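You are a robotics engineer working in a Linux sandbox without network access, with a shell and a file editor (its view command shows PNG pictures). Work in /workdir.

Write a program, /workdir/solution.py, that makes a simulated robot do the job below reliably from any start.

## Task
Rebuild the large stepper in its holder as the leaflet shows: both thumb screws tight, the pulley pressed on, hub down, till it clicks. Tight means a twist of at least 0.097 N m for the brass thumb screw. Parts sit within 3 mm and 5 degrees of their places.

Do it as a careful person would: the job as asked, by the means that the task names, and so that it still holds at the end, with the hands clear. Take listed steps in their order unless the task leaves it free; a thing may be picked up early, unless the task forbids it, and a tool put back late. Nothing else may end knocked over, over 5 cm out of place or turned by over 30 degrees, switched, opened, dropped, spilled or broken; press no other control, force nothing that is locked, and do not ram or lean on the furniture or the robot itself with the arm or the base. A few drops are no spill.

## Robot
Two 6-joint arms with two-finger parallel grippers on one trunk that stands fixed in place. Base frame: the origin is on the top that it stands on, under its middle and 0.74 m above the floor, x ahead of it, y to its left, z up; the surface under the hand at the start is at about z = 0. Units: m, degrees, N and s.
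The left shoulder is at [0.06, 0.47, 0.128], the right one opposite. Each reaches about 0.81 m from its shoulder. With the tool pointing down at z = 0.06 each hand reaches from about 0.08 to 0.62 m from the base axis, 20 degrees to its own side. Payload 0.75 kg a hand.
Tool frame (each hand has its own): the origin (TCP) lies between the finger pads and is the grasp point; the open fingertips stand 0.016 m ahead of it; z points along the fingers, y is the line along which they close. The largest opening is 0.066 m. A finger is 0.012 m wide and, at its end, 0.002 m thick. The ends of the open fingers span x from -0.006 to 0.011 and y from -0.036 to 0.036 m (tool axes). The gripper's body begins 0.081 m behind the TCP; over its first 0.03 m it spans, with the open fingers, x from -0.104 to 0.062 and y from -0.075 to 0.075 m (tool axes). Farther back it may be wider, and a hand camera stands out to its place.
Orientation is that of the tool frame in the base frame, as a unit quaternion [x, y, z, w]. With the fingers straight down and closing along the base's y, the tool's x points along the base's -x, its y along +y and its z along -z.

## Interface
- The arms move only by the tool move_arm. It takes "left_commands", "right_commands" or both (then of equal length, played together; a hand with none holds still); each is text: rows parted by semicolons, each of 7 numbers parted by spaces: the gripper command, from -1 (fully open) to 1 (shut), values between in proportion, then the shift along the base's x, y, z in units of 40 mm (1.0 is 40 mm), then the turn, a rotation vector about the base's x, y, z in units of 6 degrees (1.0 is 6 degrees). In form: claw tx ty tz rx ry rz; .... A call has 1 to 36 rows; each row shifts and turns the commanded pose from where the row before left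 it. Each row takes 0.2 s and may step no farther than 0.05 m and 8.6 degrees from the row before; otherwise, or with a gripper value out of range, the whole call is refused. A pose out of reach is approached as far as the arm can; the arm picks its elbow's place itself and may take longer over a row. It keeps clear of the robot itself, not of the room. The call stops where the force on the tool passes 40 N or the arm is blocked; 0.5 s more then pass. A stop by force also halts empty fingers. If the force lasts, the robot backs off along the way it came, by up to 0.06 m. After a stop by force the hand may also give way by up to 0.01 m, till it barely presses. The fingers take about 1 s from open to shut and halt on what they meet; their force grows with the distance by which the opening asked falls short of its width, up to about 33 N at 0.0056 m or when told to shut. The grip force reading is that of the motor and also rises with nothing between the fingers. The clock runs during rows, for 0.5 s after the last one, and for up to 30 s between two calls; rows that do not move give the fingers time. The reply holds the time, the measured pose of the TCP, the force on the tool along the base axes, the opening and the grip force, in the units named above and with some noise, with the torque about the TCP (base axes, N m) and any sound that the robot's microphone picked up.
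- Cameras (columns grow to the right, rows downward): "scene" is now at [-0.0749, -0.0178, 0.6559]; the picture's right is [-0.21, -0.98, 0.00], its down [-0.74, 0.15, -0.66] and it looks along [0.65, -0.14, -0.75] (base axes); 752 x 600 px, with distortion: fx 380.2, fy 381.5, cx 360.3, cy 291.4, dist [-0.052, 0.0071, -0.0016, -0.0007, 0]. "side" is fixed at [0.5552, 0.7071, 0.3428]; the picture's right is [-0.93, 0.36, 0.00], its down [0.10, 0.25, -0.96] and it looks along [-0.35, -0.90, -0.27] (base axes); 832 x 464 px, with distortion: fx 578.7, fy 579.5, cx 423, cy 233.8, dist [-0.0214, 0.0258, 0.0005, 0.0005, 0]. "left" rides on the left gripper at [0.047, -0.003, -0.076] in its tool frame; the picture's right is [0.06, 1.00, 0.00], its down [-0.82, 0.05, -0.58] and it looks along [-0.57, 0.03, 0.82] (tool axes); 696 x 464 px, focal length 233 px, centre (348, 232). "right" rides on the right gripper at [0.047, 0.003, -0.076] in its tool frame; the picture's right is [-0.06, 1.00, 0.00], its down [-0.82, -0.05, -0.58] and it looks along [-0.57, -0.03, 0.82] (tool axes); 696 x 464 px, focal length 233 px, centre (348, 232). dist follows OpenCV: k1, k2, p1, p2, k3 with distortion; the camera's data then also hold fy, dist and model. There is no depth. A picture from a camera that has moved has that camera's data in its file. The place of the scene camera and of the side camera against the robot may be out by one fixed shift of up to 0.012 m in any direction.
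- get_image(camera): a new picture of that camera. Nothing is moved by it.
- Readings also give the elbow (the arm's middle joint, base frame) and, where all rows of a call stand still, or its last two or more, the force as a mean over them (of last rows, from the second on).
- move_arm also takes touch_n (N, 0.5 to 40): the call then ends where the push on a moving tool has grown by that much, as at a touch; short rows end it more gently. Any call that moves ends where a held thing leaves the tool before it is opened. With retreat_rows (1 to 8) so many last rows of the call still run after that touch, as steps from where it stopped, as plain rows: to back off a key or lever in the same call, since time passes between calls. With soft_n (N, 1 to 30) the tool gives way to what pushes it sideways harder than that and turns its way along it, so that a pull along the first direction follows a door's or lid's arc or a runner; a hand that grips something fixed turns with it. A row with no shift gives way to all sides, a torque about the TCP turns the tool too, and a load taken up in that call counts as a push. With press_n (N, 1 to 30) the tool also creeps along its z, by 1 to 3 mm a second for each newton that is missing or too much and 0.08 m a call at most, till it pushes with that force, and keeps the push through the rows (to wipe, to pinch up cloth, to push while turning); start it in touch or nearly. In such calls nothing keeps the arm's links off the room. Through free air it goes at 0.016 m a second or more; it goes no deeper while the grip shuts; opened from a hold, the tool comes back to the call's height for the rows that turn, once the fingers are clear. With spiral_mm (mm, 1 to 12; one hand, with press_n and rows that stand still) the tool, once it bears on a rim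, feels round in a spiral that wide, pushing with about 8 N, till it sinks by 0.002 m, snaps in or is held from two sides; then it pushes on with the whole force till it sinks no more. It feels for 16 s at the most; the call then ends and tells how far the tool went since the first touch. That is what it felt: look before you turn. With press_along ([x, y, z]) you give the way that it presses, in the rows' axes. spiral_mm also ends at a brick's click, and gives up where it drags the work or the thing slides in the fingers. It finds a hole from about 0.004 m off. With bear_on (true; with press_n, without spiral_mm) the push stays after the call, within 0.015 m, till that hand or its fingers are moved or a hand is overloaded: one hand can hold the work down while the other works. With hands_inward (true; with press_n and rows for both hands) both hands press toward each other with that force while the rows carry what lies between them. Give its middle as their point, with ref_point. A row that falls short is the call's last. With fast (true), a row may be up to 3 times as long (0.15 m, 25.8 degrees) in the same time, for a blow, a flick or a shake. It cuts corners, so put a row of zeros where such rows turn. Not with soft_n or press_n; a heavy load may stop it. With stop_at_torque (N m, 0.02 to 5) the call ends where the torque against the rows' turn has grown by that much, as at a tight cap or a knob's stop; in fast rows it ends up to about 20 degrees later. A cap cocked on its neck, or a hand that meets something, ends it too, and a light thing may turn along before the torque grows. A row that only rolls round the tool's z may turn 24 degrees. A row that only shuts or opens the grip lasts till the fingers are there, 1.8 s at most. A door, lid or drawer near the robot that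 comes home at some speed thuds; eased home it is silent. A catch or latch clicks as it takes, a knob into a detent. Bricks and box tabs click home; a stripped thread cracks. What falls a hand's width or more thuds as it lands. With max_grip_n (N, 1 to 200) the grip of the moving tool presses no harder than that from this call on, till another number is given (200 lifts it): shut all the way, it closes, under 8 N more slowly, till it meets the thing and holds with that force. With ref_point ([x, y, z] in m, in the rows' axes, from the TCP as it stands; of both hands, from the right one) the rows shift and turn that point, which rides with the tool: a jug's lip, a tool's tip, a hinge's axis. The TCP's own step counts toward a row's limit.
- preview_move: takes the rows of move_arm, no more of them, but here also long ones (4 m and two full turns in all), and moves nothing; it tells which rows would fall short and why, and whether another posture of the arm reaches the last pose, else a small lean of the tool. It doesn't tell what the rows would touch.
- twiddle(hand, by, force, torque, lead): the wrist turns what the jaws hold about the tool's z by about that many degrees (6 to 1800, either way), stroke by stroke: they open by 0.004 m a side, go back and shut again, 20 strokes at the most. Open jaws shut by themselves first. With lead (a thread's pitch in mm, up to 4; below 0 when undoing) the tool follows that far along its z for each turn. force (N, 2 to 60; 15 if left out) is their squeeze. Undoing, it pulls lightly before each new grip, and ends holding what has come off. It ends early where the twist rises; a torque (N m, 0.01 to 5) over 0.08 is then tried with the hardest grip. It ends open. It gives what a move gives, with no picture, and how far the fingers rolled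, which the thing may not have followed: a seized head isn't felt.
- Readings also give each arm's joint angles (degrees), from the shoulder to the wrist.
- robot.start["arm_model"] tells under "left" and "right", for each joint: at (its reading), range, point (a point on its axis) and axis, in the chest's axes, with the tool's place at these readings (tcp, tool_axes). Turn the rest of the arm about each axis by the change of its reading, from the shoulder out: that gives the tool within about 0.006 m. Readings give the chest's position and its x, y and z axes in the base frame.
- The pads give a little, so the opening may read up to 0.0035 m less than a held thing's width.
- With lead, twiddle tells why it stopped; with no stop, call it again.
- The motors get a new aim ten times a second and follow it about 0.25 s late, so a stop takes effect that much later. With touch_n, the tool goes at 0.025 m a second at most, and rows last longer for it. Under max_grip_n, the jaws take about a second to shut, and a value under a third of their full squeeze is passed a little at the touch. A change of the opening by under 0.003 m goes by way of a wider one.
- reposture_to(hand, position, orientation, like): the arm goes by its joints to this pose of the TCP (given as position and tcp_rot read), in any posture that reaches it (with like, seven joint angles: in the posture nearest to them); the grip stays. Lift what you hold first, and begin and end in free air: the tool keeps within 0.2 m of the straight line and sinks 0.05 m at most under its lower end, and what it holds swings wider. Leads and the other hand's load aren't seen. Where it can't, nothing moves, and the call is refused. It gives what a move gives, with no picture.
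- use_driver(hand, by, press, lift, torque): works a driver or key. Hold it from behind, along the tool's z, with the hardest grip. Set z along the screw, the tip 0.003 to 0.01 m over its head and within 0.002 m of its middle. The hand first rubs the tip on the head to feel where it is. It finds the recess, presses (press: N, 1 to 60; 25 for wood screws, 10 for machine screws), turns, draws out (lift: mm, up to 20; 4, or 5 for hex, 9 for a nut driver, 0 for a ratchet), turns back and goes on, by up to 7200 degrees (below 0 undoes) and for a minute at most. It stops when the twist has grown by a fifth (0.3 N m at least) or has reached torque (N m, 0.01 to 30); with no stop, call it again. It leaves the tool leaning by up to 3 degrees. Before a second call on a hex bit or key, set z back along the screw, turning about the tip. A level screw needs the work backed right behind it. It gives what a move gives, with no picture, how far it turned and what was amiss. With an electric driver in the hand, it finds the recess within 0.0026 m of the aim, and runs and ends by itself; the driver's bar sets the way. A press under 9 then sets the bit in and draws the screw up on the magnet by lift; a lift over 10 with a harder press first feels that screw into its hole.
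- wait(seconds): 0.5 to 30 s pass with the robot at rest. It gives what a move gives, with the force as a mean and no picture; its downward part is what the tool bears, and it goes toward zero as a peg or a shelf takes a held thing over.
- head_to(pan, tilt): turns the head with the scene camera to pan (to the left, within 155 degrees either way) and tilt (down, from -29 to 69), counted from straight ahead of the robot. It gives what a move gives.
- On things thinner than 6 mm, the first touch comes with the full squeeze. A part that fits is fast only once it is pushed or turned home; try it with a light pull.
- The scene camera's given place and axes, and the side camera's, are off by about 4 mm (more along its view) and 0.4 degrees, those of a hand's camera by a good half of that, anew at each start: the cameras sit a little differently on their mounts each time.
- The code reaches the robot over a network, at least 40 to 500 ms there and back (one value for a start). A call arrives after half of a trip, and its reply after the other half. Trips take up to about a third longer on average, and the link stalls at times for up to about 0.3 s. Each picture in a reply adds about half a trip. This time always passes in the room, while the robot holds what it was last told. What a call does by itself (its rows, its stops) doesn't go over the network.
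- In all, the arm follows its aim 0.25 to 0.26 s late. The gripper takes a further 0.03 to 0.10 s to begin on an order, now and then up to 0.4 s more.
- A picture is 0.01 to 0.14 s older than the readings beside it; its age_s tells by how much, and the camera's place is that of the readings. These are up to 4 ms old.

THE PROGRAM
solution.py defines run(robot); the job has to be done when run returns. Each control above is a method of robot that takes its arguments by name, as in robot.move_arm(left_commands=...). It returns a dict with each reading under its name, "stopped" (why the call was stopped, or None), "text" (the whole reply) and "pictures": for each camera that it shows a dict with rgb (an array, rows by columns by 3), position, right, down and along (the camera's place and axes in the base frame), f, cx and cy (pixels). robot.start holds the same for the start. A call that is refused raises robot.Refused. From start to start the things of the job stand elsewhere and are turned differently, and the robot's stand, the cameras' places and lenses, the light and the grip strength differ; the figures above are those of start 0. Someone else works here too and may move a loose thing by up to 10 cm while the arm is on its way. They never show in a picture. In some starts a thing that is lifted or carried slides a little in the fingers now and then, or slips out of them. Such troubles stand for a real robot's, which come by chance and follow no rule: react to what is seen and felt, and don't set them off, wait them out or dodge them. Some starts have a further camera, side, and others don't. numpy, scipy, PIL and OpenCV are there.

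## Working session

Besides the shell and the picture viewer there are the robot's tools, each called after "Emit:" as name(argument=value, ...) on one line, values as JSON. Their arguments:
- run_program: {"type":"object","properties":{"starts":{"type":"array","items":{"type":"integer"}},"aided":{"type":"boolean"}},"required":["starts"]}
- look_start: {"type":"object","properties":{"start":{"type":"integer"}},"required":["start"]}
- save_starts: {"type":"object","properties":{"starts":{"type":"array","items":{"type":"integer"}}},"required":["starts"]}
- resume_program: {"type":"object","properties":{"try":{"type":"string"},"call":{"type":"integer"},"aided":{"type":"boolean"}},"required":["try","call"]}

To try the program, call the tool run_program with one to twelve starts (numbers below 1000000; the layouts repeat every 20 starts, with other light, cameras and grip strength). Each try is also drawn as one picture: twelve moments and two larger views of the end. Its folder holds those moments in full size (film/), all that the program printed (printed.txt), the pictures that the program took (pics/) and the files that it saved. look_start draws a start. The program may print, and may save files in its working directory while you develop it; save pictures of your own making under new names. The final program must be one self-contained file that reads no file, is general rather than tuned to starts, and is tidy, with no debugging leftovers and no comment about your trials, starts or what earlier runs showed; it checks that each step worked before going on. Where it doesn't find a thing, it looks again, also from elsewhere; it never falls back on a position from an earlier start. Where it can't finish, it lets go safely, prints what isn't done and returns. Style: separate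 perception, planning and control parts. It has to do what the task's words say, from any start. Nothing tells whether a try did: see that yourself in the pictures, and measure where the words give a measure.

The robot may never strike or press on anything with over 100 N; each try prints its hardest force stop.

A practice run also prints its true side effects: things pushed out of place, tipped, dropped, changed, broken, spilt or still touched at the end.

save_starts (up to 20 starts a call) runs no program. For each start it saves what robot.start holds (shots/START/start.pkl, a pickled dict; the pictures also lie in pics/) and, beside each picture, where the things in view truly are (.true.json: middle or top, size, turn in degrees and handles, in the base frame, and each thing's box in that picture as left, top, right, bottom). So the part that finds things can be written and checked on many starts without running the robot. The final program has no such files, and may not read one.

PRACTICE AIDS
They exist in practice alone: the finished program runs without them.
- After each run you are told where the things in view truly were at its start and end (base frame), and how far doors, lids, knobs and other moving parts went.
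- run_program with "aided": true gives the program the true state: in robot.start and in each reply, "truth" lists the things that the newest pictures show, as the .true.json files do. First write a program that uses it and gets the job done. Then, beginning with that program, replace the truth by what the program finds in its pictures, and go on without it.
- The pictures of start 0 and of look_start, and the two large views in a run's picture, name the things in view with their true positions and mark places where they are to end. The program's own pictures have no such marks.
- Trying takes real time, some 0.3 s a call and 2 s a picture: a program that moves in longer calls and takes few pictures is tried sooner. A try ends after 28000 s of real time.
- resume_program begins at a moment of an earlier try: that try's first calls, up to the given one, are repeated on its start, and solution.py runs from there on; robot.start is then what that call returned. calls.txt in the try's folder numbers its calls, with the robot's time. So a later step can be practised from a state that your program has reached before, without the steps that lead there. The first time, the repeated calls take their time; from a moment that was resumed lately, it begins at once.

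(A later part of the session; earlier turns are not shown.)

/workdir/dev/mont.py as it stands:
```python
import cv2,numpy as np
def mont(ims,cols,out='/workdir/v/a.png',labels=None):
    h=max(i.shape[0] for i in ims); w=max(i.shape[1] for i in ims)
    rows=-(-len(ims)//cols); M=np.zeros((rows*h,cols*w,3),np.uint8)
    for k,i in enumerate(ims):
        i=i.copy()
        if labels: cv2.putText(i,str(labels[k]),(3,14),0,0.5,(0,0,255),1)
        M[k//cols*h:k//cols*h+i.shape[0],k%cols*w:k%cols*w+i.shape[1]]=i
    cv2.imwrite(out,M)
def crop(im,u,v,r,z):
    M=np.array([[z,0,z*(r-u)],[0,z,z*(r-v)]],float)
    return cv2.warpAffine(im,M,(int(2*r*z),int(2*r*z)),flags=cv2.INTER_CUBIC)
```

```bash
cd /workdir && cat src/h_control.py src/j_job.py; cat dev/hooks.py dev/truth_survey.py dev/lagfit.py build.py
```

```text
# =============================================================================
# Control: moving a soft arm to where it is wanted
# =============================================================================
class Trouble(Exception):
    """A step didn't work."""


class Slack:
    """How far each joint rests behind its aim: a steady part, and friction against its last motion."""

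    def __init__(self):
        self.state = np.c_[np.zeros(6), np.array([0.4, 0.75, 0.3, 0.08, 0.15, 0.3]) * DEG]
        self.P = np.tile(np.diag(np.array([1.0, 0.12]) * DEG) ** 2, (6, 1, 1))
        self.heading = np.zeros(6)

    def lag(self):
        return self.state[:, 0] + self.heading * self.state[:, 1]

    def forget(self, amount):
        self.P[:, 0, 0] += amount ** 2

    def learn(self, lag, moved):
        for joint in np.flatnonzero(moved):
            row = np.array([1.0, self.heading[joint]])
            gain = self.P[joint] @ row / (row @ self.P[joint] @ row + (0.15 * DEG) ** 2)
            self.state[joint] += gain * (lag[joint] - row @ self.state[joint])
            self.P[joint] -= np.outer(gain, row @ self.P[joint])
        self.state[:, 1] = np.maximum(self.state[:, 1], 0)


class Arm:
    """Drives one hand. Rows are steps from the robot's last aim, so that aim is kept here."""
    MOST_ROWS = 36
    DEAD = 0.05 * DEG       # a joint is left alone for less than this

    def __init__(self, robot, hand):
        self.robot, self.hand, self.linkage = robot, hand, hand.linkage
        self.aim = self.linkage.forward(hand.angles)
        self.claw = -1.0
        self.slack = Slack()
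        self.reply = robot.start

    def reading(self, what):
        return self.reply[f"{self.hand.name}_{what}"]

    def note(self, reply, aim_kept=True):
        self.reply = reply
        self.hand.note_reading(read_pose(reply, self.hand.name))
        self.hand.opening = self.reading("opening")
        if reply["stopped"] or not aim_kept:
            self.aim = read_pose(reply, self.hand.name)
            self.slack.forget(1 * DEG)
        return reply

    def send(self, aims, still=0, **options):
        """Plays aims as rows, as many as each needs, and then rows that stand still."""
        rows = []
        for aim in aims:
            shift, spin = aim[:3, 3] - self.aim[:3, 3], rotation_vector(aim @ inverse(self.aim))
            count = int(max(np.linalg.norm(shift) / 0.048, np.linalg.norm(spin) / (8.4 * DEG))) + 1
            rows += [np.r_[shift / 0.04, spin / (6 * DEG)] / count] * count
            self.aim = aim
        rows += [np.zeros(6)] * still
        for part in np.array_split(rows, (len(rows) - 1) // self.MOST_ROWS + 1):
            text = "; ".join(" ".join(f"{value:.5f}" for value in (self.claw, *row)) for row in part)
            reply = self.robot.move_arm(**{self.hand.name + "_commands": text}, **options)
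            if self.note(reply, "press_n" not in options)["stopped"]:
                break
        return reply

    def follow_angles(self, targets, still=1, free=True, **options):
        """Takes the joints through angles, aiming past each by its slack. free: nothing is being touched."""
        start = passed = self.hand.angles
        aim, aims = self.linkage.solve(self.aim), []
        for target in targets:
            moves = np.abs(target - passed) > self.DEAD
            self.slack.heading = np.where(moves, np.sign(target - passed), self.slack.heading)
            passed = np.where(moves, target, passed)
            aim = np.where(moves, target + self.slack.lag(), aim)
            aims.append(self.linkage.forward(aim))
        reply = self.send(aims, still, **options)
        travel = np.abs(self.hand.angles - start)
        self.slack.forget(0.08 * DEG + 0.012 * np.linalg.norm(travel))
        if free and not reply["stopped"]:
            self.slack.learn(aim - self.hand.angles, travel > 0.15 * DEG)
        return reply

    def follow(self, poses, step, **options):
        """Takes the tool through true poses in straight lines, by at most step a row, slowing down at the end."""
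        corners = [self.hand.T, *poses]
        lengths = [max(np.linalg.norm(B[:3, 3] - A[:3, 3]) / step, np.linalg.norm(rotation_vector(B @ inverse(A))) / (7.5 * DEG), 1e-6)
                   for A, B in zip(corners, corners[1:])]
        marks = np.r_[0, np.cumsum(lengths)]
        paces = np.ones(int(np.ceil(marks[-1])))
        if len(paces) > 2:
            paces = np.r_[0.4, paces[1:], 0.5, 0.2]
        places = np.interp(np.cumsum(paces) / paces.sum() * marks[-1], marks, np.arange(len(corners)))
        numbers = np.minimum(places.astype(int), len(corners) - 2)
        return self.follow_angles([self.hand.angles_for(blend(corners[k], corners[k + 1], place - k))
                                   for k, place in zip(numbers, places)], **options)

    def travel(self, goal, load=()):
        if self.follow(plan_route(self.hand, goal, load), 0.04, still=2)["stopped"]:
            raise Trouble(f"the {self.hand.name} arm was stopped on its way")

    def move(self, goal, step=0.012, **options):
        return self.follow([goal], step, **options)

    def steer(self, work, goal, lean=1.0 * DEG):
        """Brings work, a frame that rides with the tool, to the goal; by the wrist alone if that will do."""
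        hand = self.hand
        error = to_twist(inverse(hand.T @ work) @ goal)
        motion = (adjoint(inverse(work)) @ self.linkage.jacobian(hand.angles))[:, 3:]
        turns = np.linalg.lstsq(motion[[0, 1, 5]], error[[0, 1, 5]], rcond=None)[0]
        left = error - motion @ turns
        if np.linalg.norm(left[3:5]) < lean and abs(left[2]) < 1.5 * MM:
            return self.follow_angles([hand.angles + np.r_[0, 0, 0, turns]])
        return self.move(goal @ inverse(work))

    def set_opening(self, opening, **options):
        self.claw = float(np.clip(1 - 2 * opening / FULL_OPENING, -1, 1))
        return self.send([], still=1, **options)

    def twiddle(self, **options):
        reply = self.note(self.robot.twiddle(hand=self.hand.name, **options), aim_kept=False)
        self.claw = float(np.clip(1 - 2 * self.hand.opening / FULL_OPENING, -1, 1))
        return reply


# =============================================================================
# The job
# =============================================================================
class Job:
    def __init__(self, robot):
        self.robot, self.belief = robot, Belief()
        self.hands = [Hand(self.belief, name, robot.start) for name in ("left", "right")]
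        self.arms = {hand: Arm(robot, hand) for hand in self.hands}
        self.things = [Thing(self.belief, kind)
                       for kind in (HOLDER, REAR_CAP, STATOR, ROTOR, FRONT_CAP, SCREW, SCREW, PULLEY)]
        self.holder, self.rear, self.stator, self.rotor, self.front, *self.screws, self.pulley = self.things
        self.eyes = Eyes(robot, self.belief, self.things)
        self.survey = Survey(robot, self.belief, self.things)
        self.parked, self.calibrated = set(), set()

    # ---- getting about ----
    def obstacles(self, but=None):
        return Obstacles([thing for thing in self.things if thing.found and thing is not but
                          and thing.parent not in self.hands], self.survey.leaflet)

    def travel(self, hand, goal):
        load = [carry(inverse(hand.T) @ thing.T, np.vstack(thing.kind.shape.skin))
                for thing in self.things if thing.parent is hand]
        self.parked.discard(hand)
        self.arms[hand].travel(goal, load)

    def park(self, hand):
        if hand not in self.parked:
            side = np.sign(hand.linkage.shoulder[1])
            self.travel(hand, pose((0.33, 0.30 * side, 0.25)) @ tool_pose(-side * 30 * DEG, 0))
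            self.parked.add(hand)

    def call_on(self, hand):
        """Clears the other hand away and, the first time, learns this arm's errors from the holder."""
        for other in self.hands:
            if other is not hand:
                self.park(other)
        if hand not in self.calibrated:
            for swings, distance in ((-60, -45, -30), 0.15), ((30, 45, 60), 0.12), ((-15, 0, 15), 0.09):
                self.travel(hand, plan_viewpoint(hand, self.motor_top(), distance, self.obstacles(), swings)[0])
                if not self.eyes.look(hand, self.built()):
                    raise Trouble("the holder isn't where it was seen")
            self.holder.identified = True
            self.calibrated.add(hand)
        return self.arms[hand]

    def built(self):
        return [self.holder] + [thing for thing in self.things if thing.parent is self.holder]

    def motor_top(self):
        return carry(self.holder.T, Z * MM * max(thing.kind.seat + thing.kind.height for thing in self.built()) / 2)

    # ---- taking a part ----
    def seat(self, thing):
        """Where a part belongs, by the part that guides it."""
        guide = {REAR_CAP: self.holder, STATOR: self.rear, ROTOR: self.stator, FRONT_CAP: self.stator,
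                 SCREW: self.front, PULLEY: self.rotor}[thing.kind]
        across = SCREW_HOLES[self.screws.index(thing)] if thing.kind is SCREW else (0, 0)
        return guide.T @ pose(np.r_[across, thing.kind.seat - guide.kind.seat] * MM)

    def plan(self, thing):
        plan = plan_transfer(self.hands, thing, self.seat(thing), self.obstacles(but=thing))
        if plan is None:
            raise Trouble(f"no hand can take the {thing.kind.name} to its place")
        return plan

    def inspect(self, hand, thing):
        for swings in (-30, 0, 30), (60, 90), (-60, -90):
            middle = carry(thing.T, Z * thing.kind.height * 0.7 * MM)
            view, cost = plan_viewpoint(hand, middle, 0.075, self.obstacles(), swings)
            if cost < np.inf:
                self.travel(hand, view)
                if self.eyes.identify(hand, thing) and thing.identified:
                    return self.eyes.assume_level(thing)
        raise Trouble(f"the {thing.kind.name} isn't where it was seen")

    def align(self, hand, work, goal, watched, across, along=1.5, tries=4):
        """Looks and corrects till the frame work() is at goal(), to within so many mm. Gives what is left."""
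        for attempt in range(tries + 1):
            if watched[0] not in self.eyes.look(hand, watched):
                raise Trouble(f"the {watched[0].kind.name} isn't where it should be")
            error = to_twist(inverse(goal()) @ work())
            miss = np.linalg.norm(error[:2]) + abs(error[5]) * 15 * MM
            if attempt == tries or (miss < across * MM and abs(error[2]) < along * MM
                                    and np.linalg.norm(error[3:5]) < 1.5 * DEG):
                return error
            self.arms[hand].steer(inverse(hand.T) @ work(), goal())

    def pick(self, hand, thing, grip):
        arm, kind = self.arms[hand], thing.kind
        touch = pose(Z * kind.grip[0] * MM)
        work = lambda: hand.T @ inverse(grip) @ touch
        over = (kind.height - kind.grip[0] + 6) * MM
        arm.claw = 1 - 2 * approach_opening(kind) / FULL_OPENING
        self.travel(hand, raised(thing.T @ grip, over + 0.012))
        self.align(hand, work, lambda: raised(thing.T @ touch, over + 0.012), [thing], 2.5, 8)
        arm.move(thing.T @ grip, 0.008)
        self.align(hand, work, lambda: thing.T @ touch, [thing], 1.2, 1.0, 3)
        arm.set_opening(0)
        if abs(hand.opening / MM - kind.width + 1) > 4:
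            raise Trouble(f"the fingers missed the {kind.name}")
        thing.attach(hand, 0.0)
        thing.loosen(spread(1.5, 2.0), hand.T @ pose(Z * FINGERTIP * MM))
        lift = 45 * MM if kind is SCREW else 30 * MM
        arm.move(raised(hand.T, lift), 0.008)
        self.check_hold(hand, thing)

    def check_hold(self, hand, thing):
        thing.loosen(spread((1.5, 0.3, 1.5), (1, 3, 1)), hand.T @ pose(Z * FINGERTIP * MM))
        if hand.opening / MM < thing.kind.width - 5 or not self.eyes.look(hand, [thing]):
            raise Trouble(f"the {thing.kind.name} has left the fingers")

    # ---- setting it in ----
    def set_in(self, hand, thing, yaw):
        arm, kind = self.arms[hand], thing.kind
        seat = lambda height=0.0: self.seat(thing) @ pose(Z * height * MM) @ turn(Z * yaw)
        tool_for = lambda T: T @ inverse(thing.T) @ hand.T
        height = lambda: (inverse(seat()) @ thing.T)[2, 3] / MM
        watched = [thing] + self.built()
        self.travel(hand, tool_for(seat(kind.gates[0] + 12)))
        self.check_hold(hand, thing)
        self.eyes.look(hand, watched)
        for gate in kind.gates:
            for attempt in range(4):
                arm.move(tool_for(seat(gate + 2.5)), 0.006, touch_n=12)
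                self.align(hand, lambda: thing.T, lambda: seat(gate + 2.5), watched, 0.5)
                arm.move(pose(seat()[:3, 2] * (gate - 7 - height()) * MM) @ hand.T, 0.003, free=False)
                thing.loosen(spread(0.5, 1.0), hand.T @ pose(Z * FINGERTIP * MM))
                self.eyes.look(hand, watched)
                if height() < max(gate - 3, 1.0):
                    break
            else:
                raise Trouble(f"the {kind.name} doesn't go in")
        arm.move(pose(seat()[:3, 2] * (-5 - height()) * MM) @ hand.T, 0.003, free=False)
        self.eyes.look(hand, watched)

    def let_go(self, hand, thing):
        arm = self.arms[hand]
        arm.move(hand.T, free=False)
        arm.set_opening(release_opening(thing.kind))
        thing.attach(self.holder, spread(0.7, 1.0))
        self.eyes.look(hand, self.built())
        arm.move(raised(hand.T, hover_height(thing.kind) - 15 * MM), 0.008)
        self.eyes.look(hand, self.built())

    def install(self, thing):
        if not thing.identified:
            hand = self.plan(thing).hand
            self.call_on(hand)
            self.inspect(hand, thing)
        plan = self.plan(thing)
        self.call_on(plan.hand)
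        self.pick(plan.hand, thing, plan.grip)
        self.set_in(plan.hand, thing, plan.yaw)
        self.let_go(plan.hand, thing)

    def run(self):
        for hand in self.hands:
            self.eyes.calibrate_mount(View(self.robot.start["pictures"][hand.name]), hand)
            self.park(hand)
        self.survey.update()
        for thing in self.things[1:]:
            self.install(thing)


def run(robot):
    try:
        Job(robot).run()
    except Trouble as trouble:
        print("Not done:", trouble)

# ---------------- dev hooks (never in the final file) ----------------
import pickle, time, traceback, functools
np.set_printoptions(precision=2, suppress=True, linewidth=220)
U6 = np.r_[[MM]*3, [DEG]*3]
class Rec:
    def __init__(s, robot):
        s._r = robot; s.start = robot.start; s.Refused = robot.Refused; s.log = []; s.truth = {}; s.t = 0; s.dbg = []
        s._note('start', {}, robot.start)
    def _note(s, name, kw, r):
        n = len(s.log); e = dict(r); e['pictures'] = {}
        for c, p in r['pictures'].items():
            e['pictures'][c] = {k: v for k, v in p.items() if k != 'rgb'}
            if SAVE: cv2.imwrite('im%03d_%s.png' % (n, c), np.asarray(p['rgb'])[..., ::-1])
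        e['call'] = name; e['kw'] = kw; s.log.append(e); s.t = r.get('t', s.t)
        if r.get('truth'):
            s.truth = {}
            for t in r['truth']: s.truth.setdefault(t['name'], []).append(t)
        if r.get('stopped'): say('STOP', r['stopped'][:150])
        extra = [l for l in r.get('text', '').split('\n') if l and not l.startswith(('t:', 'left', 'right', 'chest', 'head', 'truth', 'stopped'))]
        if extra and name != 'get_image' and name != 'start': say('TEXT', extra)
    def __getattr__(s, name):
        def f(**kw):
            r = getattr(s._r, name)(**kw); s._note(name, kw, r); return r
        return f
REC = None; SAVE = True; JOB = None
def say(*a): print('[%3d %5.0f]' % ((len(REC.log) - 1, REC.t) if REC else (0, 0)), *a, flush=True)
def hook(cls, name, before=None, after=None):
    f = getattr(cls, name)
    @functools.wraps(f)
    def g(*a, **k):
        if before: before(*a, **k)
        r = f(*a, **k)
        if after: after(r, *a, **k)
        return r
    setattr(cls, name, g)
def _acc(eyes, hand, thing, fit):
    seen = hand.camera().inverse() @ thing.estimate()
    rel = ''
    try:
        if thing.parent is not None and thing.kind is not HOLDER:
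            e = to_twist(inverse(JOB.seat(thing)) @ hand.camera().T @ fit.T @ turn(-Z * np.round(yaw_of(inverse(JOB.seat(thing)) @ thing.T) / np.pi) * np.pi if thing.kind.symmetry else -Z * yaw_of(inverse(JOB.seat(thing)) @ thing.T))) / U6
            rel = ' seat%s' % np.round(e, 1)
    except Exception: pass
    say('   %s %-13s sup %.2f vis %3.0f sur %.1f %s d%s%s' % (hand.name[0], thing.kind.name, fit.support, fit.visible, fit.surprise, 'ok ' if merit(fit) >= Eyes.CONVINCING else 'BAD', np.round(to_twist(inverse(seen.T) @ fit.T) / U6, 1), rel))
    REC.dbg.append(dict(n=len(REC.log) - 1, cam=hand.name, kind=thing.kind.name, T=fit.T, prior=seen.T, cov=eyes.belief.covariance(seen), sup=fit.support, tool=inverse(hand.camera().T) @ hand.T, opening=hand.opening,
                        others=[(o.kind.name, inverse(hand.camera().T) @ o.T) for o in eyes.things if o.found and o is not thing]))
hook(Eyes, 'accept', before=_acc)
def _sent(r, arm, *a, **k):
    say(' move %s pos %s lag %s F %s open %.1f' % (arm.hand.name[0], np.round(arm.hand.T[:3, 3] * 1e3, 1), (arm.linkage.solve(arm.aim) - arm.hand.angles) / DEG, r.get(arm.hand.name + '_contact_force'), arm.hand.opening * 1e3))
hook(Arm, 'send', after=_sent)
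hook(Arm, 'twiddle', after=lambda r, arm, **k: say(' twiddle', k, np.round(arm.hand.T[:3, 3] * 1e3, 1), r[arm.hand.name + '_wrist_torque'], r['stopped']))
hook(Arm, 'steer', before=lambda arm, work, goal, **k: say(' steer', to_twist(inverse(arm.hand.T @ work) @ goal) / U6))
def _plan(p, job, thing, *a, **k):
    say('PLAN', thing.kind.name, p.hand.name, 'tilt %.0f cost %.2f yaw %.0f' % (180 - tilt_of(p.grip) / DEG, p.cost, p.yaw / DEG), np.round(p.hand.angles_for(thing.T @ p.grip) / DEG))
hook(Job, 'plan', after=_plan)
for _n in [n for n in vars(Job) if n in ('install', 'inspect', 'pick', 'set_in', 'let_go', 'tighten', 'press_home', 'stand_up', 'put_down')]:
    hook(Job, _n, before=lambda *a, _n=_n, **k: say('==', _n, [x.kind.name for x in a if isinstance(x, Thing)]))
def _init(r, job, *a):
    global JOB; JOB = job
hook(Job, '__init__', after=_init)
_run = run
def run(robot):
    global REC
    REC = Rec(robot); t0 = time.time()
    try: _run(REC)
    except Exception: traceback.print_exc(); print(traceback.format_exc())
    finally:
        if SAVE: pickle.dump((REC.log, REC.dbg), open('log.pkl', 'wb'))
        for h in JOB.hands: say(h.name, 'offsets', JOB.belief.values[h.name, 'offsets'] / DEG, 'slack', JOB.arms[h].slack.state.T.ravel() / DEG)
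        print('END calls %d robot %.0f s real %.0f s cpu %.0f s' % (len(REC.log), REC.t, time.time() - t0, time.process_time()))

class Survey:
    NAMES = {'motor holder': HOLDER, 'rear end cap': REAR_CAP, 'wound stator': STATOR, 'toothed rotor': ROTOR, 'front end cap': FRONT_CAP, 'brass thumb screw': SCREW, 'blue belt pulley': PULLEY}
    def __init__(s, robot, belief, things): s.robot, s.belief, s.things = robot, belief, things
    def update(s):
        s.robot.get_image(camera='scene'); tr = s.robot.truth
        for name, kind in s.NAMES.items():
            for t, thing in zip(tr[name], [x for x in s.things if x.kind is kind]):
                if thing.parent is not None: continue
                T = standing(*t['centre'], t['yaw'] * DEG) @ pose((0, 3.5 * MM * (kind is REAR_CAP), -kind.height / 2 * MM))
                if kind is HOLDER: T[2, 3] = 0; thing.set_loose(T, spread((4, 4, .05), (.05, .05, 2)))
                else: thing.set_loose(T, spread(4, (1, 1, 1) if kind is SCREW else (3, 3, 1) if not kind.symmetry else (6, 6, 4)))
        s.leaflet = Leaflet(np.array(tr['large stepper leaflet'][0]['centre'][:2]) - [.096, 0], np.array([1., 0]))
from lib import *
S=[]
def data(run,h):
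    L,D=load(run); k=Linkage(L[0]['arm_model'][h],np.array([0,0,.128])); R=[]; qp=k.solve(read_pose(L[0],h)); Ap=read_pose(L[0],h); head=np.zeros(6)
    for n,e,A,seg in aims(L,h):
        T=read_pose(e,h); q=k.solve(T); t=e['kw'].get(h+'_commands'); B=Ap; qs=[k.solve(B)]
        if t:
            for r in rows_of(t): B=pose(B[:3,3]+r[1:4]*.04,(turn(r[4:]*6*DEG)@B)[:3,:3]); qs.append(k.solve(B))
        qs=np.array(qs); ok=np.zeros(6,bool)
        for j in range(6):
            d=qs[-1,j]-qs[::-1,j]; big=np.flatnonzero(np.abs(d)>1.0*DEG)
            if len(big): head[j]=np.sign(d[big[0]]); ok[j]=abs(q[j]-qp[j])>.3*DEG
        J=k.jacobian(q); Jv=T[:3,:3]@J[:3]; Ji=np.linalg.inv(J); M=np.c_[Ji[:,:3]@T[:3,:3].T*MM,Ji[:,3:]*DEG]/DEG
        R.append(dict(n=n,lag=(k.solve(A)-q)/DEG,head=head.copy(),ok=ok&(not e['stopped']),M=M,seg=seg,g=Jv[2],op=e[h+'_opening'],gf=e[h+'_grasp_force'],F=np.array(e[h+'_contact_force']),Jv=Jv,q=q,z=T[2,3],dq=(q-qp)/DEG,rows=len(qs)-1))
        qp=q; Ap=A
    return R
if __name__=='__main__':
  for run,h in (('006_start14','left'),('006_start14','right'),('006_start8','left'),('006_start8','right'),('006_start1','left')):
    R=[r for r in data(run,h) if r['F'][2]<5 and r['gf']<10]; ns=max(r['seg'] for r in R)+1; A=[];b=[];jj=[];nn=[]
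    for r in R:
        for j in np.flatnonzero(r['ok']):
            a=np.zeros(18+6*ns); a[j]=1; a[6+j]=r['head'][j]; a[12+j]=r['g'][j]; a[18+6*r['seg']:24+6*r['seg']]=r['M'][j]; A.append(a); b.append(r['lag'][j]); jj.append(j); nn.append(r['n'])
    A,b,jj,nn=map(np.array,(A,b,jj,nn)); pri=np.r_[[.1]*6,[1]*6,[.01,3,3,3,3,.01],np.tile([6,6,6,1,1,1],ns)]
    x=np.linalg.solve(A.T@A/.04+np.diag(1/pri**2),A.T@b/.04); res=b-A@x
    print(run,h,len(b),'\n c',x[:6],'h',x[6:12],'g',x[12:18],'\n d',x[18:].reshape(-1,6)[:3].ravel(),'\n rms',np.array([res[jj==j].std() for j in range(6)]))
    S+=[(f'{h} j{j}',nn[jj==j],res[jj==j],(A[jj==j,6+j]>0)) for j in range(6)]
  plot(S,cols=6,W=330,H=200)
import sys,glob
mode=sys.argv[1] if len(sys.argv)>1 else 'dev'
parts=[open(f).read() for f in sorted(glob.glob('/workdir/src/*.py'))]
if 'truth' in mode: parts.append(open('/workdir/dev/truth_survey.py').read())
if mode!='final': parts.append(open('/workdir/dev/hooks.py').read())
for f in sys.argv[2:]: parts.append(open(f).read())
open('/workdir/solution.py','w').write(''.join(parts)); compile(''.join(parts),'s','exec'); print('built',mode,sum(p.count('\n') for p in parts),'lines')
```

```bash
cd /workdir; cat dev/lib.py dev/show.py; ls runs runs/006_start14 | head -60
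```

```text
import sys,glob,pickle,json,time; sys.path.insert(0,'/workdir/dev')
for _f in sorted(glob.glob('/workdir/src/*.py')): exec(compile(open(_f).read(),_f,'exec'))
from mont import *
np.set_printoptions(precision=2,suppress=True,linewidth=220)
KINDS={k.name:k for k in (HOLDER,REAR_CAP,STATOR,ROTOR,FRONT_CAP,SCREW,PULLEY)}
U6=np.r_[[MM]*3,[DEG]*3]
def load(run): return pickle.load(open(f'/workdir/runs/{run}/log.pkl','rb'))
def view_of(run,L,n,cam=None):
    cam=cam or list(L[n]['pictures'])[0]; c=dict(L[n]['pictures'][cam]); c['rgb']=cv2.imread(f'/workdir/runs/{run}/im%03d_%s.png'%(n,cam))[...,::-1]; return View(c)
def screens_of(d):
    return [(fingers_shape(d['opening']),d['tool'],.8*MM)]+[(KINDS[k].shape,T,0.) for k,T in d['others'] if np.linalg.norm(T[:3,3]-d['T'][:3,3])<.12]
def overlay(run,L,D,n,size=500,r=None,dots=True):
    v=view_of(run,L,n); ds=[(d,trace(v,KINDS[d['kind']].shape,d['T'],screens_of(d))) for d in D if d['n']==n]
    ds=[x for x in ds if len(x[1].pixels)]
    px=np.vstack([t.pixels for d,t in ds if d['kind']!='holder' or len(ds)==1] or [np.array([[0,0],[696,464]])]); c=(px.max(0)+px.min(0))/2
    r=r or (px.max(0)-px.min(0)).max()/2+25; z=size/2/r
    im=crop((255*(v.rgb[...,::-1]/255)**0.7).astype(np.uint8),*c,r,z)
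    for d,t in ds if dots else ():
        for p,w in zip(t.pixels,t.weights): cv2.circle(im,tuple(((p-c+r)*z*16).astype(int)),14,(0,255,0) if d['sup']>.55 else (0,0,255),-1,cv2.LINE_AA,4)
    return im
def rows_of(text): return np.array([[float(x) for x in r.split()] for r in text.split(';')])
def aims(L,h):
    """integrated commanded pose per call; segment number grows at each reset"""
    A=read_pose(L[0],h); seg=0
    for n,e in enumerate(L):
        t=e['kw'].get(h+'_commands'); mine=t or e['kw'].get('hand')==h
        if t:
            for r in rows_of(t): A=pose(A[:3,3]+r[1:4]*.04,(turn(r[4:]*6*DEG)@A)[:3,:3])
        if mine:
            if e['stopped'] or not t or 'press_n' in e['kw']: A=read_pose(e,h); seg+=1
            yield n,e,A,seg
def plot(series,out='/workdir/v/a.png',cols=3,W=520,H=300):
    ims=[]
    for title,x,y,c in series:
        im=np.full((H,W,3),255,np.uint8); x,y=np.array(x,float),np.array(y,float); x0,x1,y0,y1=x.min(),x.max(),y.min(),y.max()
        for a,b,k in zip(x,y,np.broadcast_to(c,x.shape)): cv2.circle(im,(int(10+(a-x0)/(x1-x0+1e-9)*(W-20)),int(H-10-(b-y0)/(y1-y0+1e-9)*(H-30))),2,[(200,0,0),(0,0,220),(0,150,0),(0,150,200),(150,0,150),(0,0,0)][int(k)%6],-1)
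        cv2.putText(im,'%s x[%.2f %.2f] y[%.2f %.2f]'%(title,x0,x1,y0,y1),(3,12),0,.45,(0,0,0),1); cv2.rectangle(im,(0,0),(W-1,H-1),(0,0,0)); ims.append(im)
    mont(ims,cols,out)
from lib import *
run=sys.argv[1]; L,D=load(run); ns=[int(x) for x in sys.argv[2:] if x[0].isdigit()]
if 'full' in sys.argv: ims=[(255*(view_of(run,L,n).rgb[...,::-1]/255)**.7).clip(0,255).astype(np.uint8) for n in ns]
else: ims=[overlay(run,L,D,n,dots='raw' not in sys.argv,size=450 if len(ns)>4 else 600) for n in ns]
mont(ims,min(len(ims),4 if len(ns)>4 and 'full' not in sys.argv else 2),labels=ns)
runs:
002_start0
003_start17
004_start10
004_start13
005_start9
006_start1
006_start14
006_start8

runs/006_start14:
calls.txt
film
film.png
im000_left.png
im000_right.png
im000_scene.png
im000_side.png
im003_scene.png
im005_left.png
im007_left.png
im009_left.png
im011_left.png
im013_left.png
im015_left.png
im017_left.png
im019_left.png
im021_left.png
im024_left.png
im026_left.png
im027_left.png
im029_left.png
im031_left.png
im033_left.png
im035_left.png
im037_left.png
im039_left.png
im041_left.png
im043_left.png
im045_left.png
im047_left.png
im050_left.png
im052_left.png
im054_left.png
im056_left.png
im058_left.png
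im060_left.png
im063_left.png
im065_left.png
im066_left.png
im068_left.png
im070_left.png
im072_left.png
im074_left.png
im076_left.png
im078_left.png
im080_left.png
im083_left.png
im085_left.png
im088_right.png
```

```bash
cd /workdir && grep -v "vis   0" runs/006_start14/printed.txt | awk '/install \[.front/{f=1} f' | cut -c1-190 | head -130
```

```text
[175   188] == install ['front end cap']
[175   188] PLAN front end cap left tilt 0 cost 0.46 yaw 0 [-80.  30.  88.  -1.  61.  14.]
[176   192]  move r pos [ 331.3 -300.9  261.9] lag [-0.21 -0.47  1.68 -0.05 -0.65 -0.18] F [4.3, 4.1, 1.9] open 19.4
[176   192] == inspect ['front end cap']
[177   196]  move l pos [150.3  -5.2  82.4] lag [-0.24 -0.19  1.53 -0.89 -0.96  0.39] F [0.1, -1.1, 3.4] open 66.1
[178   196]    l front end cap sup 0.89 vis 146 sur 0.2 ok  d[ 0.4  0.   0.5 -0.4 -0.5  0.7]
[178   196] PLAN front end cap left tilt 0 cost 0.46 yaw 0 [-80.  29.  88.  -1.  61.  14.]
[178   196] == pick ['front end cap']
[179   199]  move l pos [140.    9.9  54.7] lag [-0.2   0.36  0.55 -0.63 -0.11  0.37] F [0.8, -1.8, 1.8] open 66.1
[180   199]    l front end cap sup 0.89 vis 167 sur 0.4 ok  d[-0.  -0.2  0.1  0.1 -0.1  0.1]
[181   201]  move l pos [139.5   9.8  25.9] lag [-0.2   0.82  0.09 -0.43 -0.06 -0.16] F [-0.1, -0.3, 2.8] open 66.1
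[182   201]    l front end cap sup 0.85 vis 179 sur 0.6 ok  d[ 0.1  0.   0.3 -0.   0.  -0. ]
[182   201]  steer [ 1.71 -1.49 -1.59  0.33 -0.21  0.01]
[183   203]  move l pos [140.2  10.3  23.5] lag [-0.17  0.65 -0.56 -0.44 -0.26  0.03] F [-1.2, 7.3, 0.0] open 66.1
[184   203]    l front end cap sup 0.86 vis 179 sur 0.9 ok  d[-0.1  0.  -0.  -0.  -0.2  0.1]
[184   203]  steer [ 1.06 -2.34  0.77 -0.33 -0.32  0.17]
[185   204]  move l pos [141.6   7.8  23.5] lag [-0.18  0.65 -0.59 -0.61 -0.31 -0.18] F [-0.8, 6.3, 1.0] open 66.1
[186   204]    l front end cap sup 0.83 vis 179 sur 0.3 ok  d[-0.   0.1  0.   0.  -0.   0. ]
[187   206]  move l pos [141.5   6.9  23.7] lag [-0.21  0.67 -0.58 -0.46 -0.11 -0.2 ] F [-0.7, 3.7, 3.0] open 56.2
[188   207]  move l pos [141.8   5.9  52.2] lag [-0.19 -1.51  0.1  -0.52 -0.65 -0.07] F [0.8, -0.6, -5.2] open 56.2
[189   207]    l front end cap sup 0.78 vis 179 sur 0.5 ok  d[ 0.6 -0.6 -0.1 -0.2  0.3 -0.1] seat[-48.1 194.5 -37.4   0.5  -0.2 -88.7]
[189   207] == set_in ['front end cap']
[190   212]  move l pos [345.1  43.7 137.7] lag [ 0.51 -1.5   3.23 -1.39 -2.51  0.05] F [1.6, -2.7, 1.7] open 56.2
[191   212]    l front end cap sup 0.73 vis 178 sur 0.2 ok  d[ 0.  -0.   0.   0.1  0.2 -0. ] seat[-1.5 -2.4 48.1  0.1 -1.2 -0.3]
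[192   212]    l front end cap sup 0.74 vis 179 sur 0.4 ok  d[ 0.   0.   0.  -0.1 -0.  -0.1] seat[-1.5 -2.3 48.1  0.1 -1.2 -0.3]
[192   212]    l holder        sup 0.83 vis  74 sur 0.9 ok  d[-0.6  0.2  0.2  0.2  0.4 -0. ]
[192   212]    l rear end cap  sup 0.90 vis  25 sur 0.8 ok  d[ 0.1 -0.1 -0.  -0.   0.1  0.1] seat[ 0.3 -0.5  1.3  0.1  0.3  0.3]
[192   212]    l stator        sup 0.80 vis  63 sur 1.5 ok  d[ 0.3 -0.  -0.2  0.2  0.4  0.1] seat[ 0.  -0.2  0.7 -0.2 -1.1  0.1]
[193   214] STOP stopped in row 2 (left hand): the force on the tool changed by as much as was asked; the commanded pose now lies on the row's line, as far along as th
[193   214]  move l pos [342.4  45.  133.2] lag [0. 0. 0. 0. 0. 0.] F [-5.5, 9.2, -3.5] open 56.2
[194   214]    l front end cap sup 0.75 vis 179 sur 0.2 ok  d[-0.  0.  0.  0.  0. -0.] seat[-0.7  0.5 43.7  0.4 -1.1 -0.1]
[194   214]    l holder        sup 0.82 vis  75 sur 0.8 ok  d[ 0.  -0.1 -0.   0.1  0.2 -0. ]
[194   214]    l rear end cap  sup 0.89 vis  26 sur 0.6 ok  d[ 0.1 -0.1 -0.  -0.   0.   0.1] seat[ 0.3 -0.5  1.3  0.1  0.3  0.3]
[194   214]    l stator        sup 0.76 vis  53 sur 0.9 ok  d[ 0.1  0.1 -0.   0.1  0.1  0. ] seat[ 0.2 -0.2  0.8 -0.1 -0.8  0. ]
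[194   214]  steer [ 0.6  -0.38 -3.25 -0.39  1.06  0.13]
[195   216]  move l pos [339.7  46.5 131.7] lag [ 0.31 -1.4   0.52 -0.38 -0.    0.35] F [6.2, -10.5, 0.0] open 56.2
[196   216]    l front end cap sup 0.75 vis 179 sur 0.3 ok  d[ 0. -0.  0. -0. -0. -0.] seat[-0.4  2.8 42.3 -0.   1.8  0.2]
[196   216]    l holder        sup 0.83 vis  72 sur 0.9 ok  d[-0.   0.5 -0.   0.1  0.2 -0. ]
[196   216]    l rear end cap  sup 0.89 vis  26 sur 0.5 ok  d[ 0.1  0.   0.  -0.   0.   0. ] seat[ 0.3 -0.4  1.4  0.1  0.3  0.3]
[196   216]    l stator        sup 0.68 vis  40 sur 0.8 ok  d[ 0.1  0.  -0.1  0.2  0.   0. ] seat[ 0.3 -0.2  0.7 -0.2 -0.7  0. ]
[196   216]  steer [ 0.22 -3.27 -1.9   0.04 -1.91 -0.19]
[197   217]  move l pos [342.5  46.5 128.4] lag [-0.3   0.25 -0.5  -0.    0.32 -0.01] F [-5.4, 9.4, -3.4] open 56.2
[198   217]    l front end cap sup 0.75 vis 179 sur 0.4 ok  d[ 0.  0.  0. -0. -0. -0.] seat[ 0.   0.1 39.   0.2  0.1  0. ]
[198   217]    l holder        sup 0.82 vis  75 sur 0.8 ok  d[-0.  -0.1  0.2  0.   0.2 -0. ]
[198   217]    l rear end cap  sup 0.92 vis  31 sur 0.9 ok  d[ 0.2 -0.1  0.  -0.   0.   0.1] seat[ 0.4 -0.5  1.4  0.1  0.3  0.3]
[198   217]    l stator        sup 0.71 vis  50 sur 1.3 ok  d[ 0.2  0.  -0.   0.1  0.2  0. ] seat[ 0.1 -0.2  0.8 -0.1 -0.9  0. ]
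[198   217]  steer [-0.04 -0.    1.61 -0.17 -0.13 -0.02]
[199   218]  move l pos [343.3  46.5 129.3] lag [-0.29  0.16 -0.39 -0.03  0.25 -0.1 ] F [-2.9, 5.2, -2.1] open 56.2
[200   218]    l front end cap sup 0.76 vis 179 sur 0.4 ok  d[ 0.  0.  0. -0. -0. -0.] seat[ 0.6 -0.3 40.   0.  -0.  -0. ]
[200   218]    l holder        sup 0.83 vis  74 sur 0.9 ok  d[-0.2 -0.  -0.   0.   0.2 -0.1]
[200   218]    l rear end cap  sup 0.93 vis  31 sur 0.4 ok  d[ 0.  -0.1 -0.  -0.   0.   0. ] seat[ 0.2 -0.5  1.4  0.1  0.2  0.2]
[200   218]    l stator        sup 0.73 vis  53 sur 1.4 ok  d[ 0.2  0.1 -0.   0.   0.2  0. ] seat[ 0.1 -0.2  0.8 -0.1 -0.9 -0. ]
[201   221]  move l pos [342.6  46.3 121.4] lag [-0.12  0.3   0.33 -0.28  0.06 -0.04] F [1.8, -2.0, 1.8] open 56.2
[202   221]    l front end cap sup 0.78 vis 179 sur 0.2 ok  d[ 0.   0.   0.1  0.  -0.1  0. ] seat[ 0.1  0.1 31.9 -0.1 -0.2 -0.1]
[202   221]    l holder        sup 0.78 vis  82 sur 1.6 ok  d[ 0.5  0.1  0.5  0.2 -0.  -0.1]
[202   221]    l rear end cap  sup 0.92 vis  32 sur 0.3 ok  d[-0.  -0.1 -0.  -0.   0.  -0. ] seat[ 0.2 -0.5  1.4  0.   0.2  0.2]
[202   221]    l stator        sup 0.66 vis  44 sur 0.6 ok  d[-0.   0.1 -0.1  0.1 -0.   0. ] seat[ 0.3 -0.2  0.7 -0.1 -0.7  0. ]
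[203   223]  move l pos [342.2  46.9 104.8] lag [ 0.25  0.39  0.39 -0.14 -0.27 -0.13] F [-1.1, -0.4, 1.5] open 56.2
[204   223]    l front end cap sup 0.81 vis 173 sur 0.3 ok  d[-0.  -0.  -0.  -0.   0.1 -0. ] seat[ 1.1  0.7 15.1  0.1 -0.1 -0. ]
[204   223]    l holder        sup 0.82 vis  88 sur 1.4 ok  d[-0.2  0.2  0.7  0.   0.   0. ]
[204   223]    l rear end cap  sup 0.89 vis  39 sur 1.0 ok  d[-0.1 -0.2 -0.1  0.  -0.  -0. ] seat[ 0.1 -0.6  1.4  0.1  0.2  0.2]
[204   223]    l stator        sup 0.78 vis  28 sur 0.8 ok  d[-0.  -0.  -0.   0.2 -0.  -0. ] seat[ 0.3 -0.1  0.8 -0.2 -0.7 -0.1]
[204   223]    l rotor         sup 0.48 vis  13 sur 0.6 BAD d[-0.   0.  -0.  -0.2 -0.   0. ] seat[ 0.  -0.3  2.2 -0.4 -1.   0. ]
[204   223]  steer [-0.99 -0.79 -1.04 -0.05  0.09  0.04]
[205   225]  move l pos [342.5  46.1 101.5] lag [ 0.26  0.25  0.09 -0.16  0.06 -0.13] F [1.2, -2.0, 1.4] open 56.2
[206   225]    l front end cap sup 0.83 vis 174 sur 0.3 ok  d[-0. -0. -0. -0. -0. -0.] seat[-0.  -0.1 11.7 -0.1  0.1 -0. ]
[206   225]    l holder        sup 0.83 vis  88 sur 1.2 ok  d[ 0.3  0.2  0.2  0.1 -0.   0. ]
[206   225]    l rear end cap  sup 0.89 vis  41 sur 1.0 ok  d[-0.  -0.2 -0.1  0.1 -0.  -0. ] seat[ 0.2 -0.6  1.3  0.1  0.2  0.2]
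[206   225]    l stator        sup 0.80 vis  28 sur 0.9 ok  d[-0.  -0.  -0.   0.2 -0.  -0. ] seat[ 0.4 -0.2  0.8 -0.3 -0.7 -0.1]
[206   225]    l rotor         sup 0.45 vis  15 sur 1.0 BAD d[ 0.  -0.1  0.1  0.3  0.  -0. ] seat[-0.  -0.3  2.2 -0.6 -1.4 -0. ]
[206   225]  steer [-0.18  0.07  1.91  0.12 -0.07  0.03]
[207   226]  move l pos [343.2  45.8 103.2] lag [ 0.19  0.2  -0.3  -0.12 -0.04 -0.09] F [-6.3, 8.2, -2.1] open 56.2
[208   226]    l front end cap sup 0.81 vis 174 sur 0.2 ok  d[-0. -0. -0. -0.  0.  0.] seat[-0.1 -0.4 13.7 -0.  -0.1  0. ]
[208   226]    l holder        sup 0.83 vis  89 sur 0.7 ok  d[-0.1 -0.1  0.2  0.  -0.   0. ]
[208   226]    l rear end cap  sup 0.89 vis  38 sur 1.2 ok  d[-0.  -0.2 -0.1  0.  -0.  -0. ] seat[ 0.2 -0.7  1.3  0.1  0.2  0.2]
[208   226]    l stator        sup 0.82 vis  28 sur 0.8 ok  d[-0.   0.1 -0.   0.1 -0.  -0. ] seat[ 0.4 -0.2  0.8 -0.2 -0.7 -0. ]
[208   226]    l rotor         sup 0.58 vis  13 sur 1.6 BAD d[-0.1  0.  -0.3 -0.1 -0.3  0. ] seat[ 0.1 -0.3  1.8 -0.6 -0.8 -0. ]
[208   226]  steer [ 0.14  0.54 -0.16  0.09  0.05  0.  ]
[209   228]  move l pos [343.6  45.7 103.3] lag [ 0.17  0.16 -0.21 -0.15  0.1  -0.11] F [-6.0, 7.5, -1.9] open 56.2
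[210   228]    l front end cap sup 0.82 vis 175 sur 0.1 ok  d[-0. -0. -0.  0.  0. -0.] seat[-0.3 -0.8 13.8 -0.1 -0.  -0. ]
[210   228]    l holder        sup 0.83 vis  88 sur 0.6 ok  d[ 0.   0.2  0.1  0.1 -0.   0. ]
[210   228]    l rear end cap  sup 0.86 vis  40 sur 1.0 ok  d[-0.1 -0.2 -0.1  0.  -0.  -0. ] seat[ 0.1 -0.6  1.3  0.1  0.2  0.2]
[210   228]    l stator        sup 0.81 vis  28 sur 0.7 ok  d[-0.   0.  -0.   0.1 -0.  -0. ] seat[ 0.3 -0.2  0.8 -0.2 -0.7 -0. ]
[210   228]    l rotor         sup 0.51 vis  13 sur 1.1 BAD d[-0.1  0.  -0.2 -0.1 -0.2  0. ] seat[ 0.1 -0.3  1.9 -0.6 -0.9 -0. ]
[210   228]  steer [ 0.27  0.75 -0.26  0.11  0.04  0.01]
[211   229]  move l pos [343.6  45.5 103.4] lag [ 0.17  0.14 -0.15 -0.17  0.14 -0.11] F [-3.6, 6.4, -2.3] open 56.2
[212   229]    l front end cap sup 0.81 vis 175 sur 0.1 ok  d[-0. -0. -0.  0.  0.  0.] seat[-0.4 -0.9 13.9 -0.1 -0.  -0. ]
[212   229]    l holder        sup 0.82 vis  88 sur 0.6 ok  d[ 0.   0.1  0.1  0.1 -0.   0. ]
[212   229]    l rear end cap  sup 0.87 vis  40 sur 1.0 ok  d[-0.1 -0.2 -0.1  0.  -0.  -0. ] seat[ 0.1 -0.7  1.3  0.1  0.2  0.2]
[212   229]    l stator        sup 0.80 vis  30 sur 0.6 ok  d[-0.   0.  -0.   0.1 -0.  -0. ] seat[ 0.3 -0.2  0.8 -0.2 -0.7 -0. ]
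[212   229]    l rotor         sup 0.52 vis  13 sur 0.9 BAD d[-0.1  0.  -0.2 -0.1 -0.2  0. ] seat[ 0.1 -0.3  2.  -0.5 -0.9  0. ]
[213   232]  move l pos [343.8  45.6  96. ] lag [ 0.15  0.32  0.61 -0.17 -0.52 -0.16] F [-0.4, -0.8, 3.6] open 56.2
[214   232]    l front end cap sup 0.82 vis 175 sur 0.1 ok  d[ 0.  -0.  -0.   0.1 -0.   0.1] seat[-0.2 -1.2  6.4 -0.  -0.   0. ]
[214   232]    l holder        sup 0.84 vis  86 sur 1.1 ok  d[-0.1  0.4  0.2  0.1 -0.   0. ]
[214   232]    l rear end cap  sup 0.90 vis  40 sur 0.7 ok  d[-0.  -0.1 -0.1  0.  -0.  -0. ] seat[ 0.2 -0.6  1.3  0.1  0.2  0.2]
[214   232]    l stator        sup 0.82 vis  28 sur 0.8 ok  d[-0.  -0.   0.   0.2 -0.  -0. ] seat[ 0.4 -0.2  0.8 -0.3 -0.7 -0.1]
[214   232]    l rotor         sup 0.67 vis  22 sur 0.6 ok  d[-0.3 -1.1 -1.1 -1.5 -0.6 -0. ] seat[-0.5  0.7  1.   0.1  0.3 -0. ]
[215   234]  move l pos [343.2  45.4  94.9] lag [-0.22 -1.46  0.43 -0.19 -0.06 -0.1 ] F [6.1, -8.0, -2.2] open 56.2
[216   234]    l front end cap sup 0.81 vis 174 sur 0.3 ok  d[-0.   0.  -0.  -0.1 -0.  -0. ] seat[-0.5 -0.4  5.2 -0.1  0.1  0. ]
[216   234]    l holder        sup 0.84 vis  87 sur 0.7 ok  d[ 0.2 -0.1  0.   0.1 -0.1  0.1]
[216   234]    l rear end cap  sup 0.88 vis  39 sur 1.1 ok  d[ 0.  -0.2 -0.1  0.   0.   0. ] seat[ 0.2 -0.7  1.3  0.1  0.2  0.2]
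[216   234]    l stator        sup 0.81 vis  28 sur 0.6 ok  d[-0.   0.  -0.   0.1  0.  -0. ] seat[ 0.4 -0.2  0.8 -0.3 -0.7 -0. ]
[216   234]    l rotor         sup 0.62 vis  20 sur 0.6 ok  d[-0.1  0.2 -0.7 -0.   0.4 -0. ] seat[-0.2  0.6  0.3  0.4  0.1 -0. ]
[216   234]  steer [ 0.35  0.56 -0.23  0.16 -0.09 -0.03]
[217   235]  move l pos [343.2  45.5  95.3] lag [-0.21 -1.41  0.43 -0.21  0.06 -0.1 ] F [6.0, -8.2, -1.5] open 56.2
[218   235]    l front end cap sup 0.82 vis 174 sur 0.2 ok  d[-0.  0.  0. -0. -0. -0.] seat[-0.3 -0.5  5.7 -0.2  0.1  0. ]
[218   235]    l holder        sup 0.83 vis  86 sur 0.5 ok  d[ 0.   0.2 -0.   0.  -0.   0. ]
[218   235]    l rear end cap  sup 0.89 vis  41 sur 0.9 ok  d[-0.  -0.2 -0.   0.  -0.  -0. ] seat[ 0.2 -0.6  1.3  0.1  0.2  0.2]
[218   235]    l stator        sup 0.79 vis  28 sur 0.6 ok  d[-0.   0.  -0.   0.1  0.  -0. ] seat[ 0.3 -0.2  0.8 -0.3 -0.7 -0. ]
[218   235]    l rotor         sup 0.59 vis  20 sur 0.5 ok  d[-0.1 -0.3 -0.2 -0.1  0.   0. ] seat[-0.4  0.8  0.1  0.5  0.1  0. ]
[218   235]  steer [ 0.32  0.47 -0.7   0.21 -0.08 -0.01]
[219   237]  move l pos [343.   45.4  96.8] lag [-0.18 -1.23  0.38 -0.24  0.06 -0.06] F [6.7, -9.4, -1.4] open 56.2
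[220   237]    l front end cap sup 0.82 vis 175 sur 0.1 ok  d[ 0. -0.  0. -0. -0. -0.] seat[-0.3 -0.6  7.3 -0.3  0.2 -0. ]
[220   237]    l holder        sup 0.83 vis  86 sur 1.1 ok  d[-0.1  0.3  0.1  0.1  0.   0. ]
[220   237]    l rear end cap  sup 0.89 vis  38 sur 0.7 ok  d[-0.1 -0.1 -0.   0.  -0.  -0. ] seat[ 0.1 -0.6  1.3  0.1  0.2  0.2]
[220   237]    l stator        sup 0.83 vis  28 sur 0.8 ok  d[ 0.  -0.   0.   0.2  0.  -0. ] seat[ 0.3 -0.2  0.9 -0.3 -0.7 -0. ]
[220   237]    l rotor         sup 0.62 vis  18 sur 0.7 ok  d[-0.2 -0.4  0.3 -0.2 -0.1  0. ] seat[-0.5  1.2  0.4  0.6  0.4  0. ]
[220   237]  steer [ 0.4   0.46 -2.18  0.3  -0.21 -0.02]
[221   239]  move l pos [342.4  46.1  95.7] lag [-0.2   0.35  0.32 -0.26 -0.16  0.35] F [-1.9, 2.7, 0.9] open 56.2
[222   239]    l front end cap sup 0.80 vis 175 sur 0.2 ok  d[-0.  0.  0.  0. -0.  0.] seat[ 0.3  0.3  6.5 -0.1 -0.1 -0. ]
[222   239]    l holder        sup 0.84 vis  86 sur 0.8 ok  d[0.  0.2 0.1 0.1 0.  0. ]
[222   239]    l rear end cap  sup 0.86 vis  38 sur 0.4 ok  d[-0.  -0.1 -0.   0.   0.  -0. ] seat[ 0.2 -0.5  1.3  0.1  0.2  0.2]
[222   239]    l stator        sup 0.82 vis  27 sur 0.6 ok  d[ 1.6  0.1 -0.9  0.7 -1.4 -0.3] seat[-1.2 -0.3 -0.1 -0.9  0.6 -0.4]
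[222   239]    l rotor         sup 0.60 vis  20 sur 0.4 ok  d[ 0.3 -0.  -0.1 -0.  -0.2  0. ] seat[-2.5  0.8  1.3 -0.2  1.9  0. ]
[222   239]  steer [ 0.26 -0.82 -2.35  0.74 -1.31 -0.3 ]
[223   240]  move l pos [343.4  45.3  92.7] lag [-0.15  0.34 -0.53 -0.04  0.28  0.27] F [-6.1, 8.7, -1.9] open 56.2
[224   240]    l front end cap sup 0.79 vis 174 sur 0.3 ok  d[-0. -0. -0. -0.  0. -0.] seat[-0.7 -0.2  4.  -0.1  0.2 -0.3]
[224   240]    l holder        sup 0.84 vis  86 sur 0.4 ok  d[-0.   0.1  0.1  0.1 -0.   0. ]
[224   240]    l rear end cap  sup 0.92 vis  36 sur 0.8 ok  d[ 0.  -0.2 -0.   0.   0.   0. ] seat[ 0.2 -0.6  1.3  0.1  0.2  0.2]
[224   240]    l stator        sup 0.87 vis  27 sur 0.9 ok  d[ 0.   0.  -0.4 -0.1 -0.5  0.4] seat[-1.2 -0.3 -0.5 -0.8  1.2 -0. ]
```

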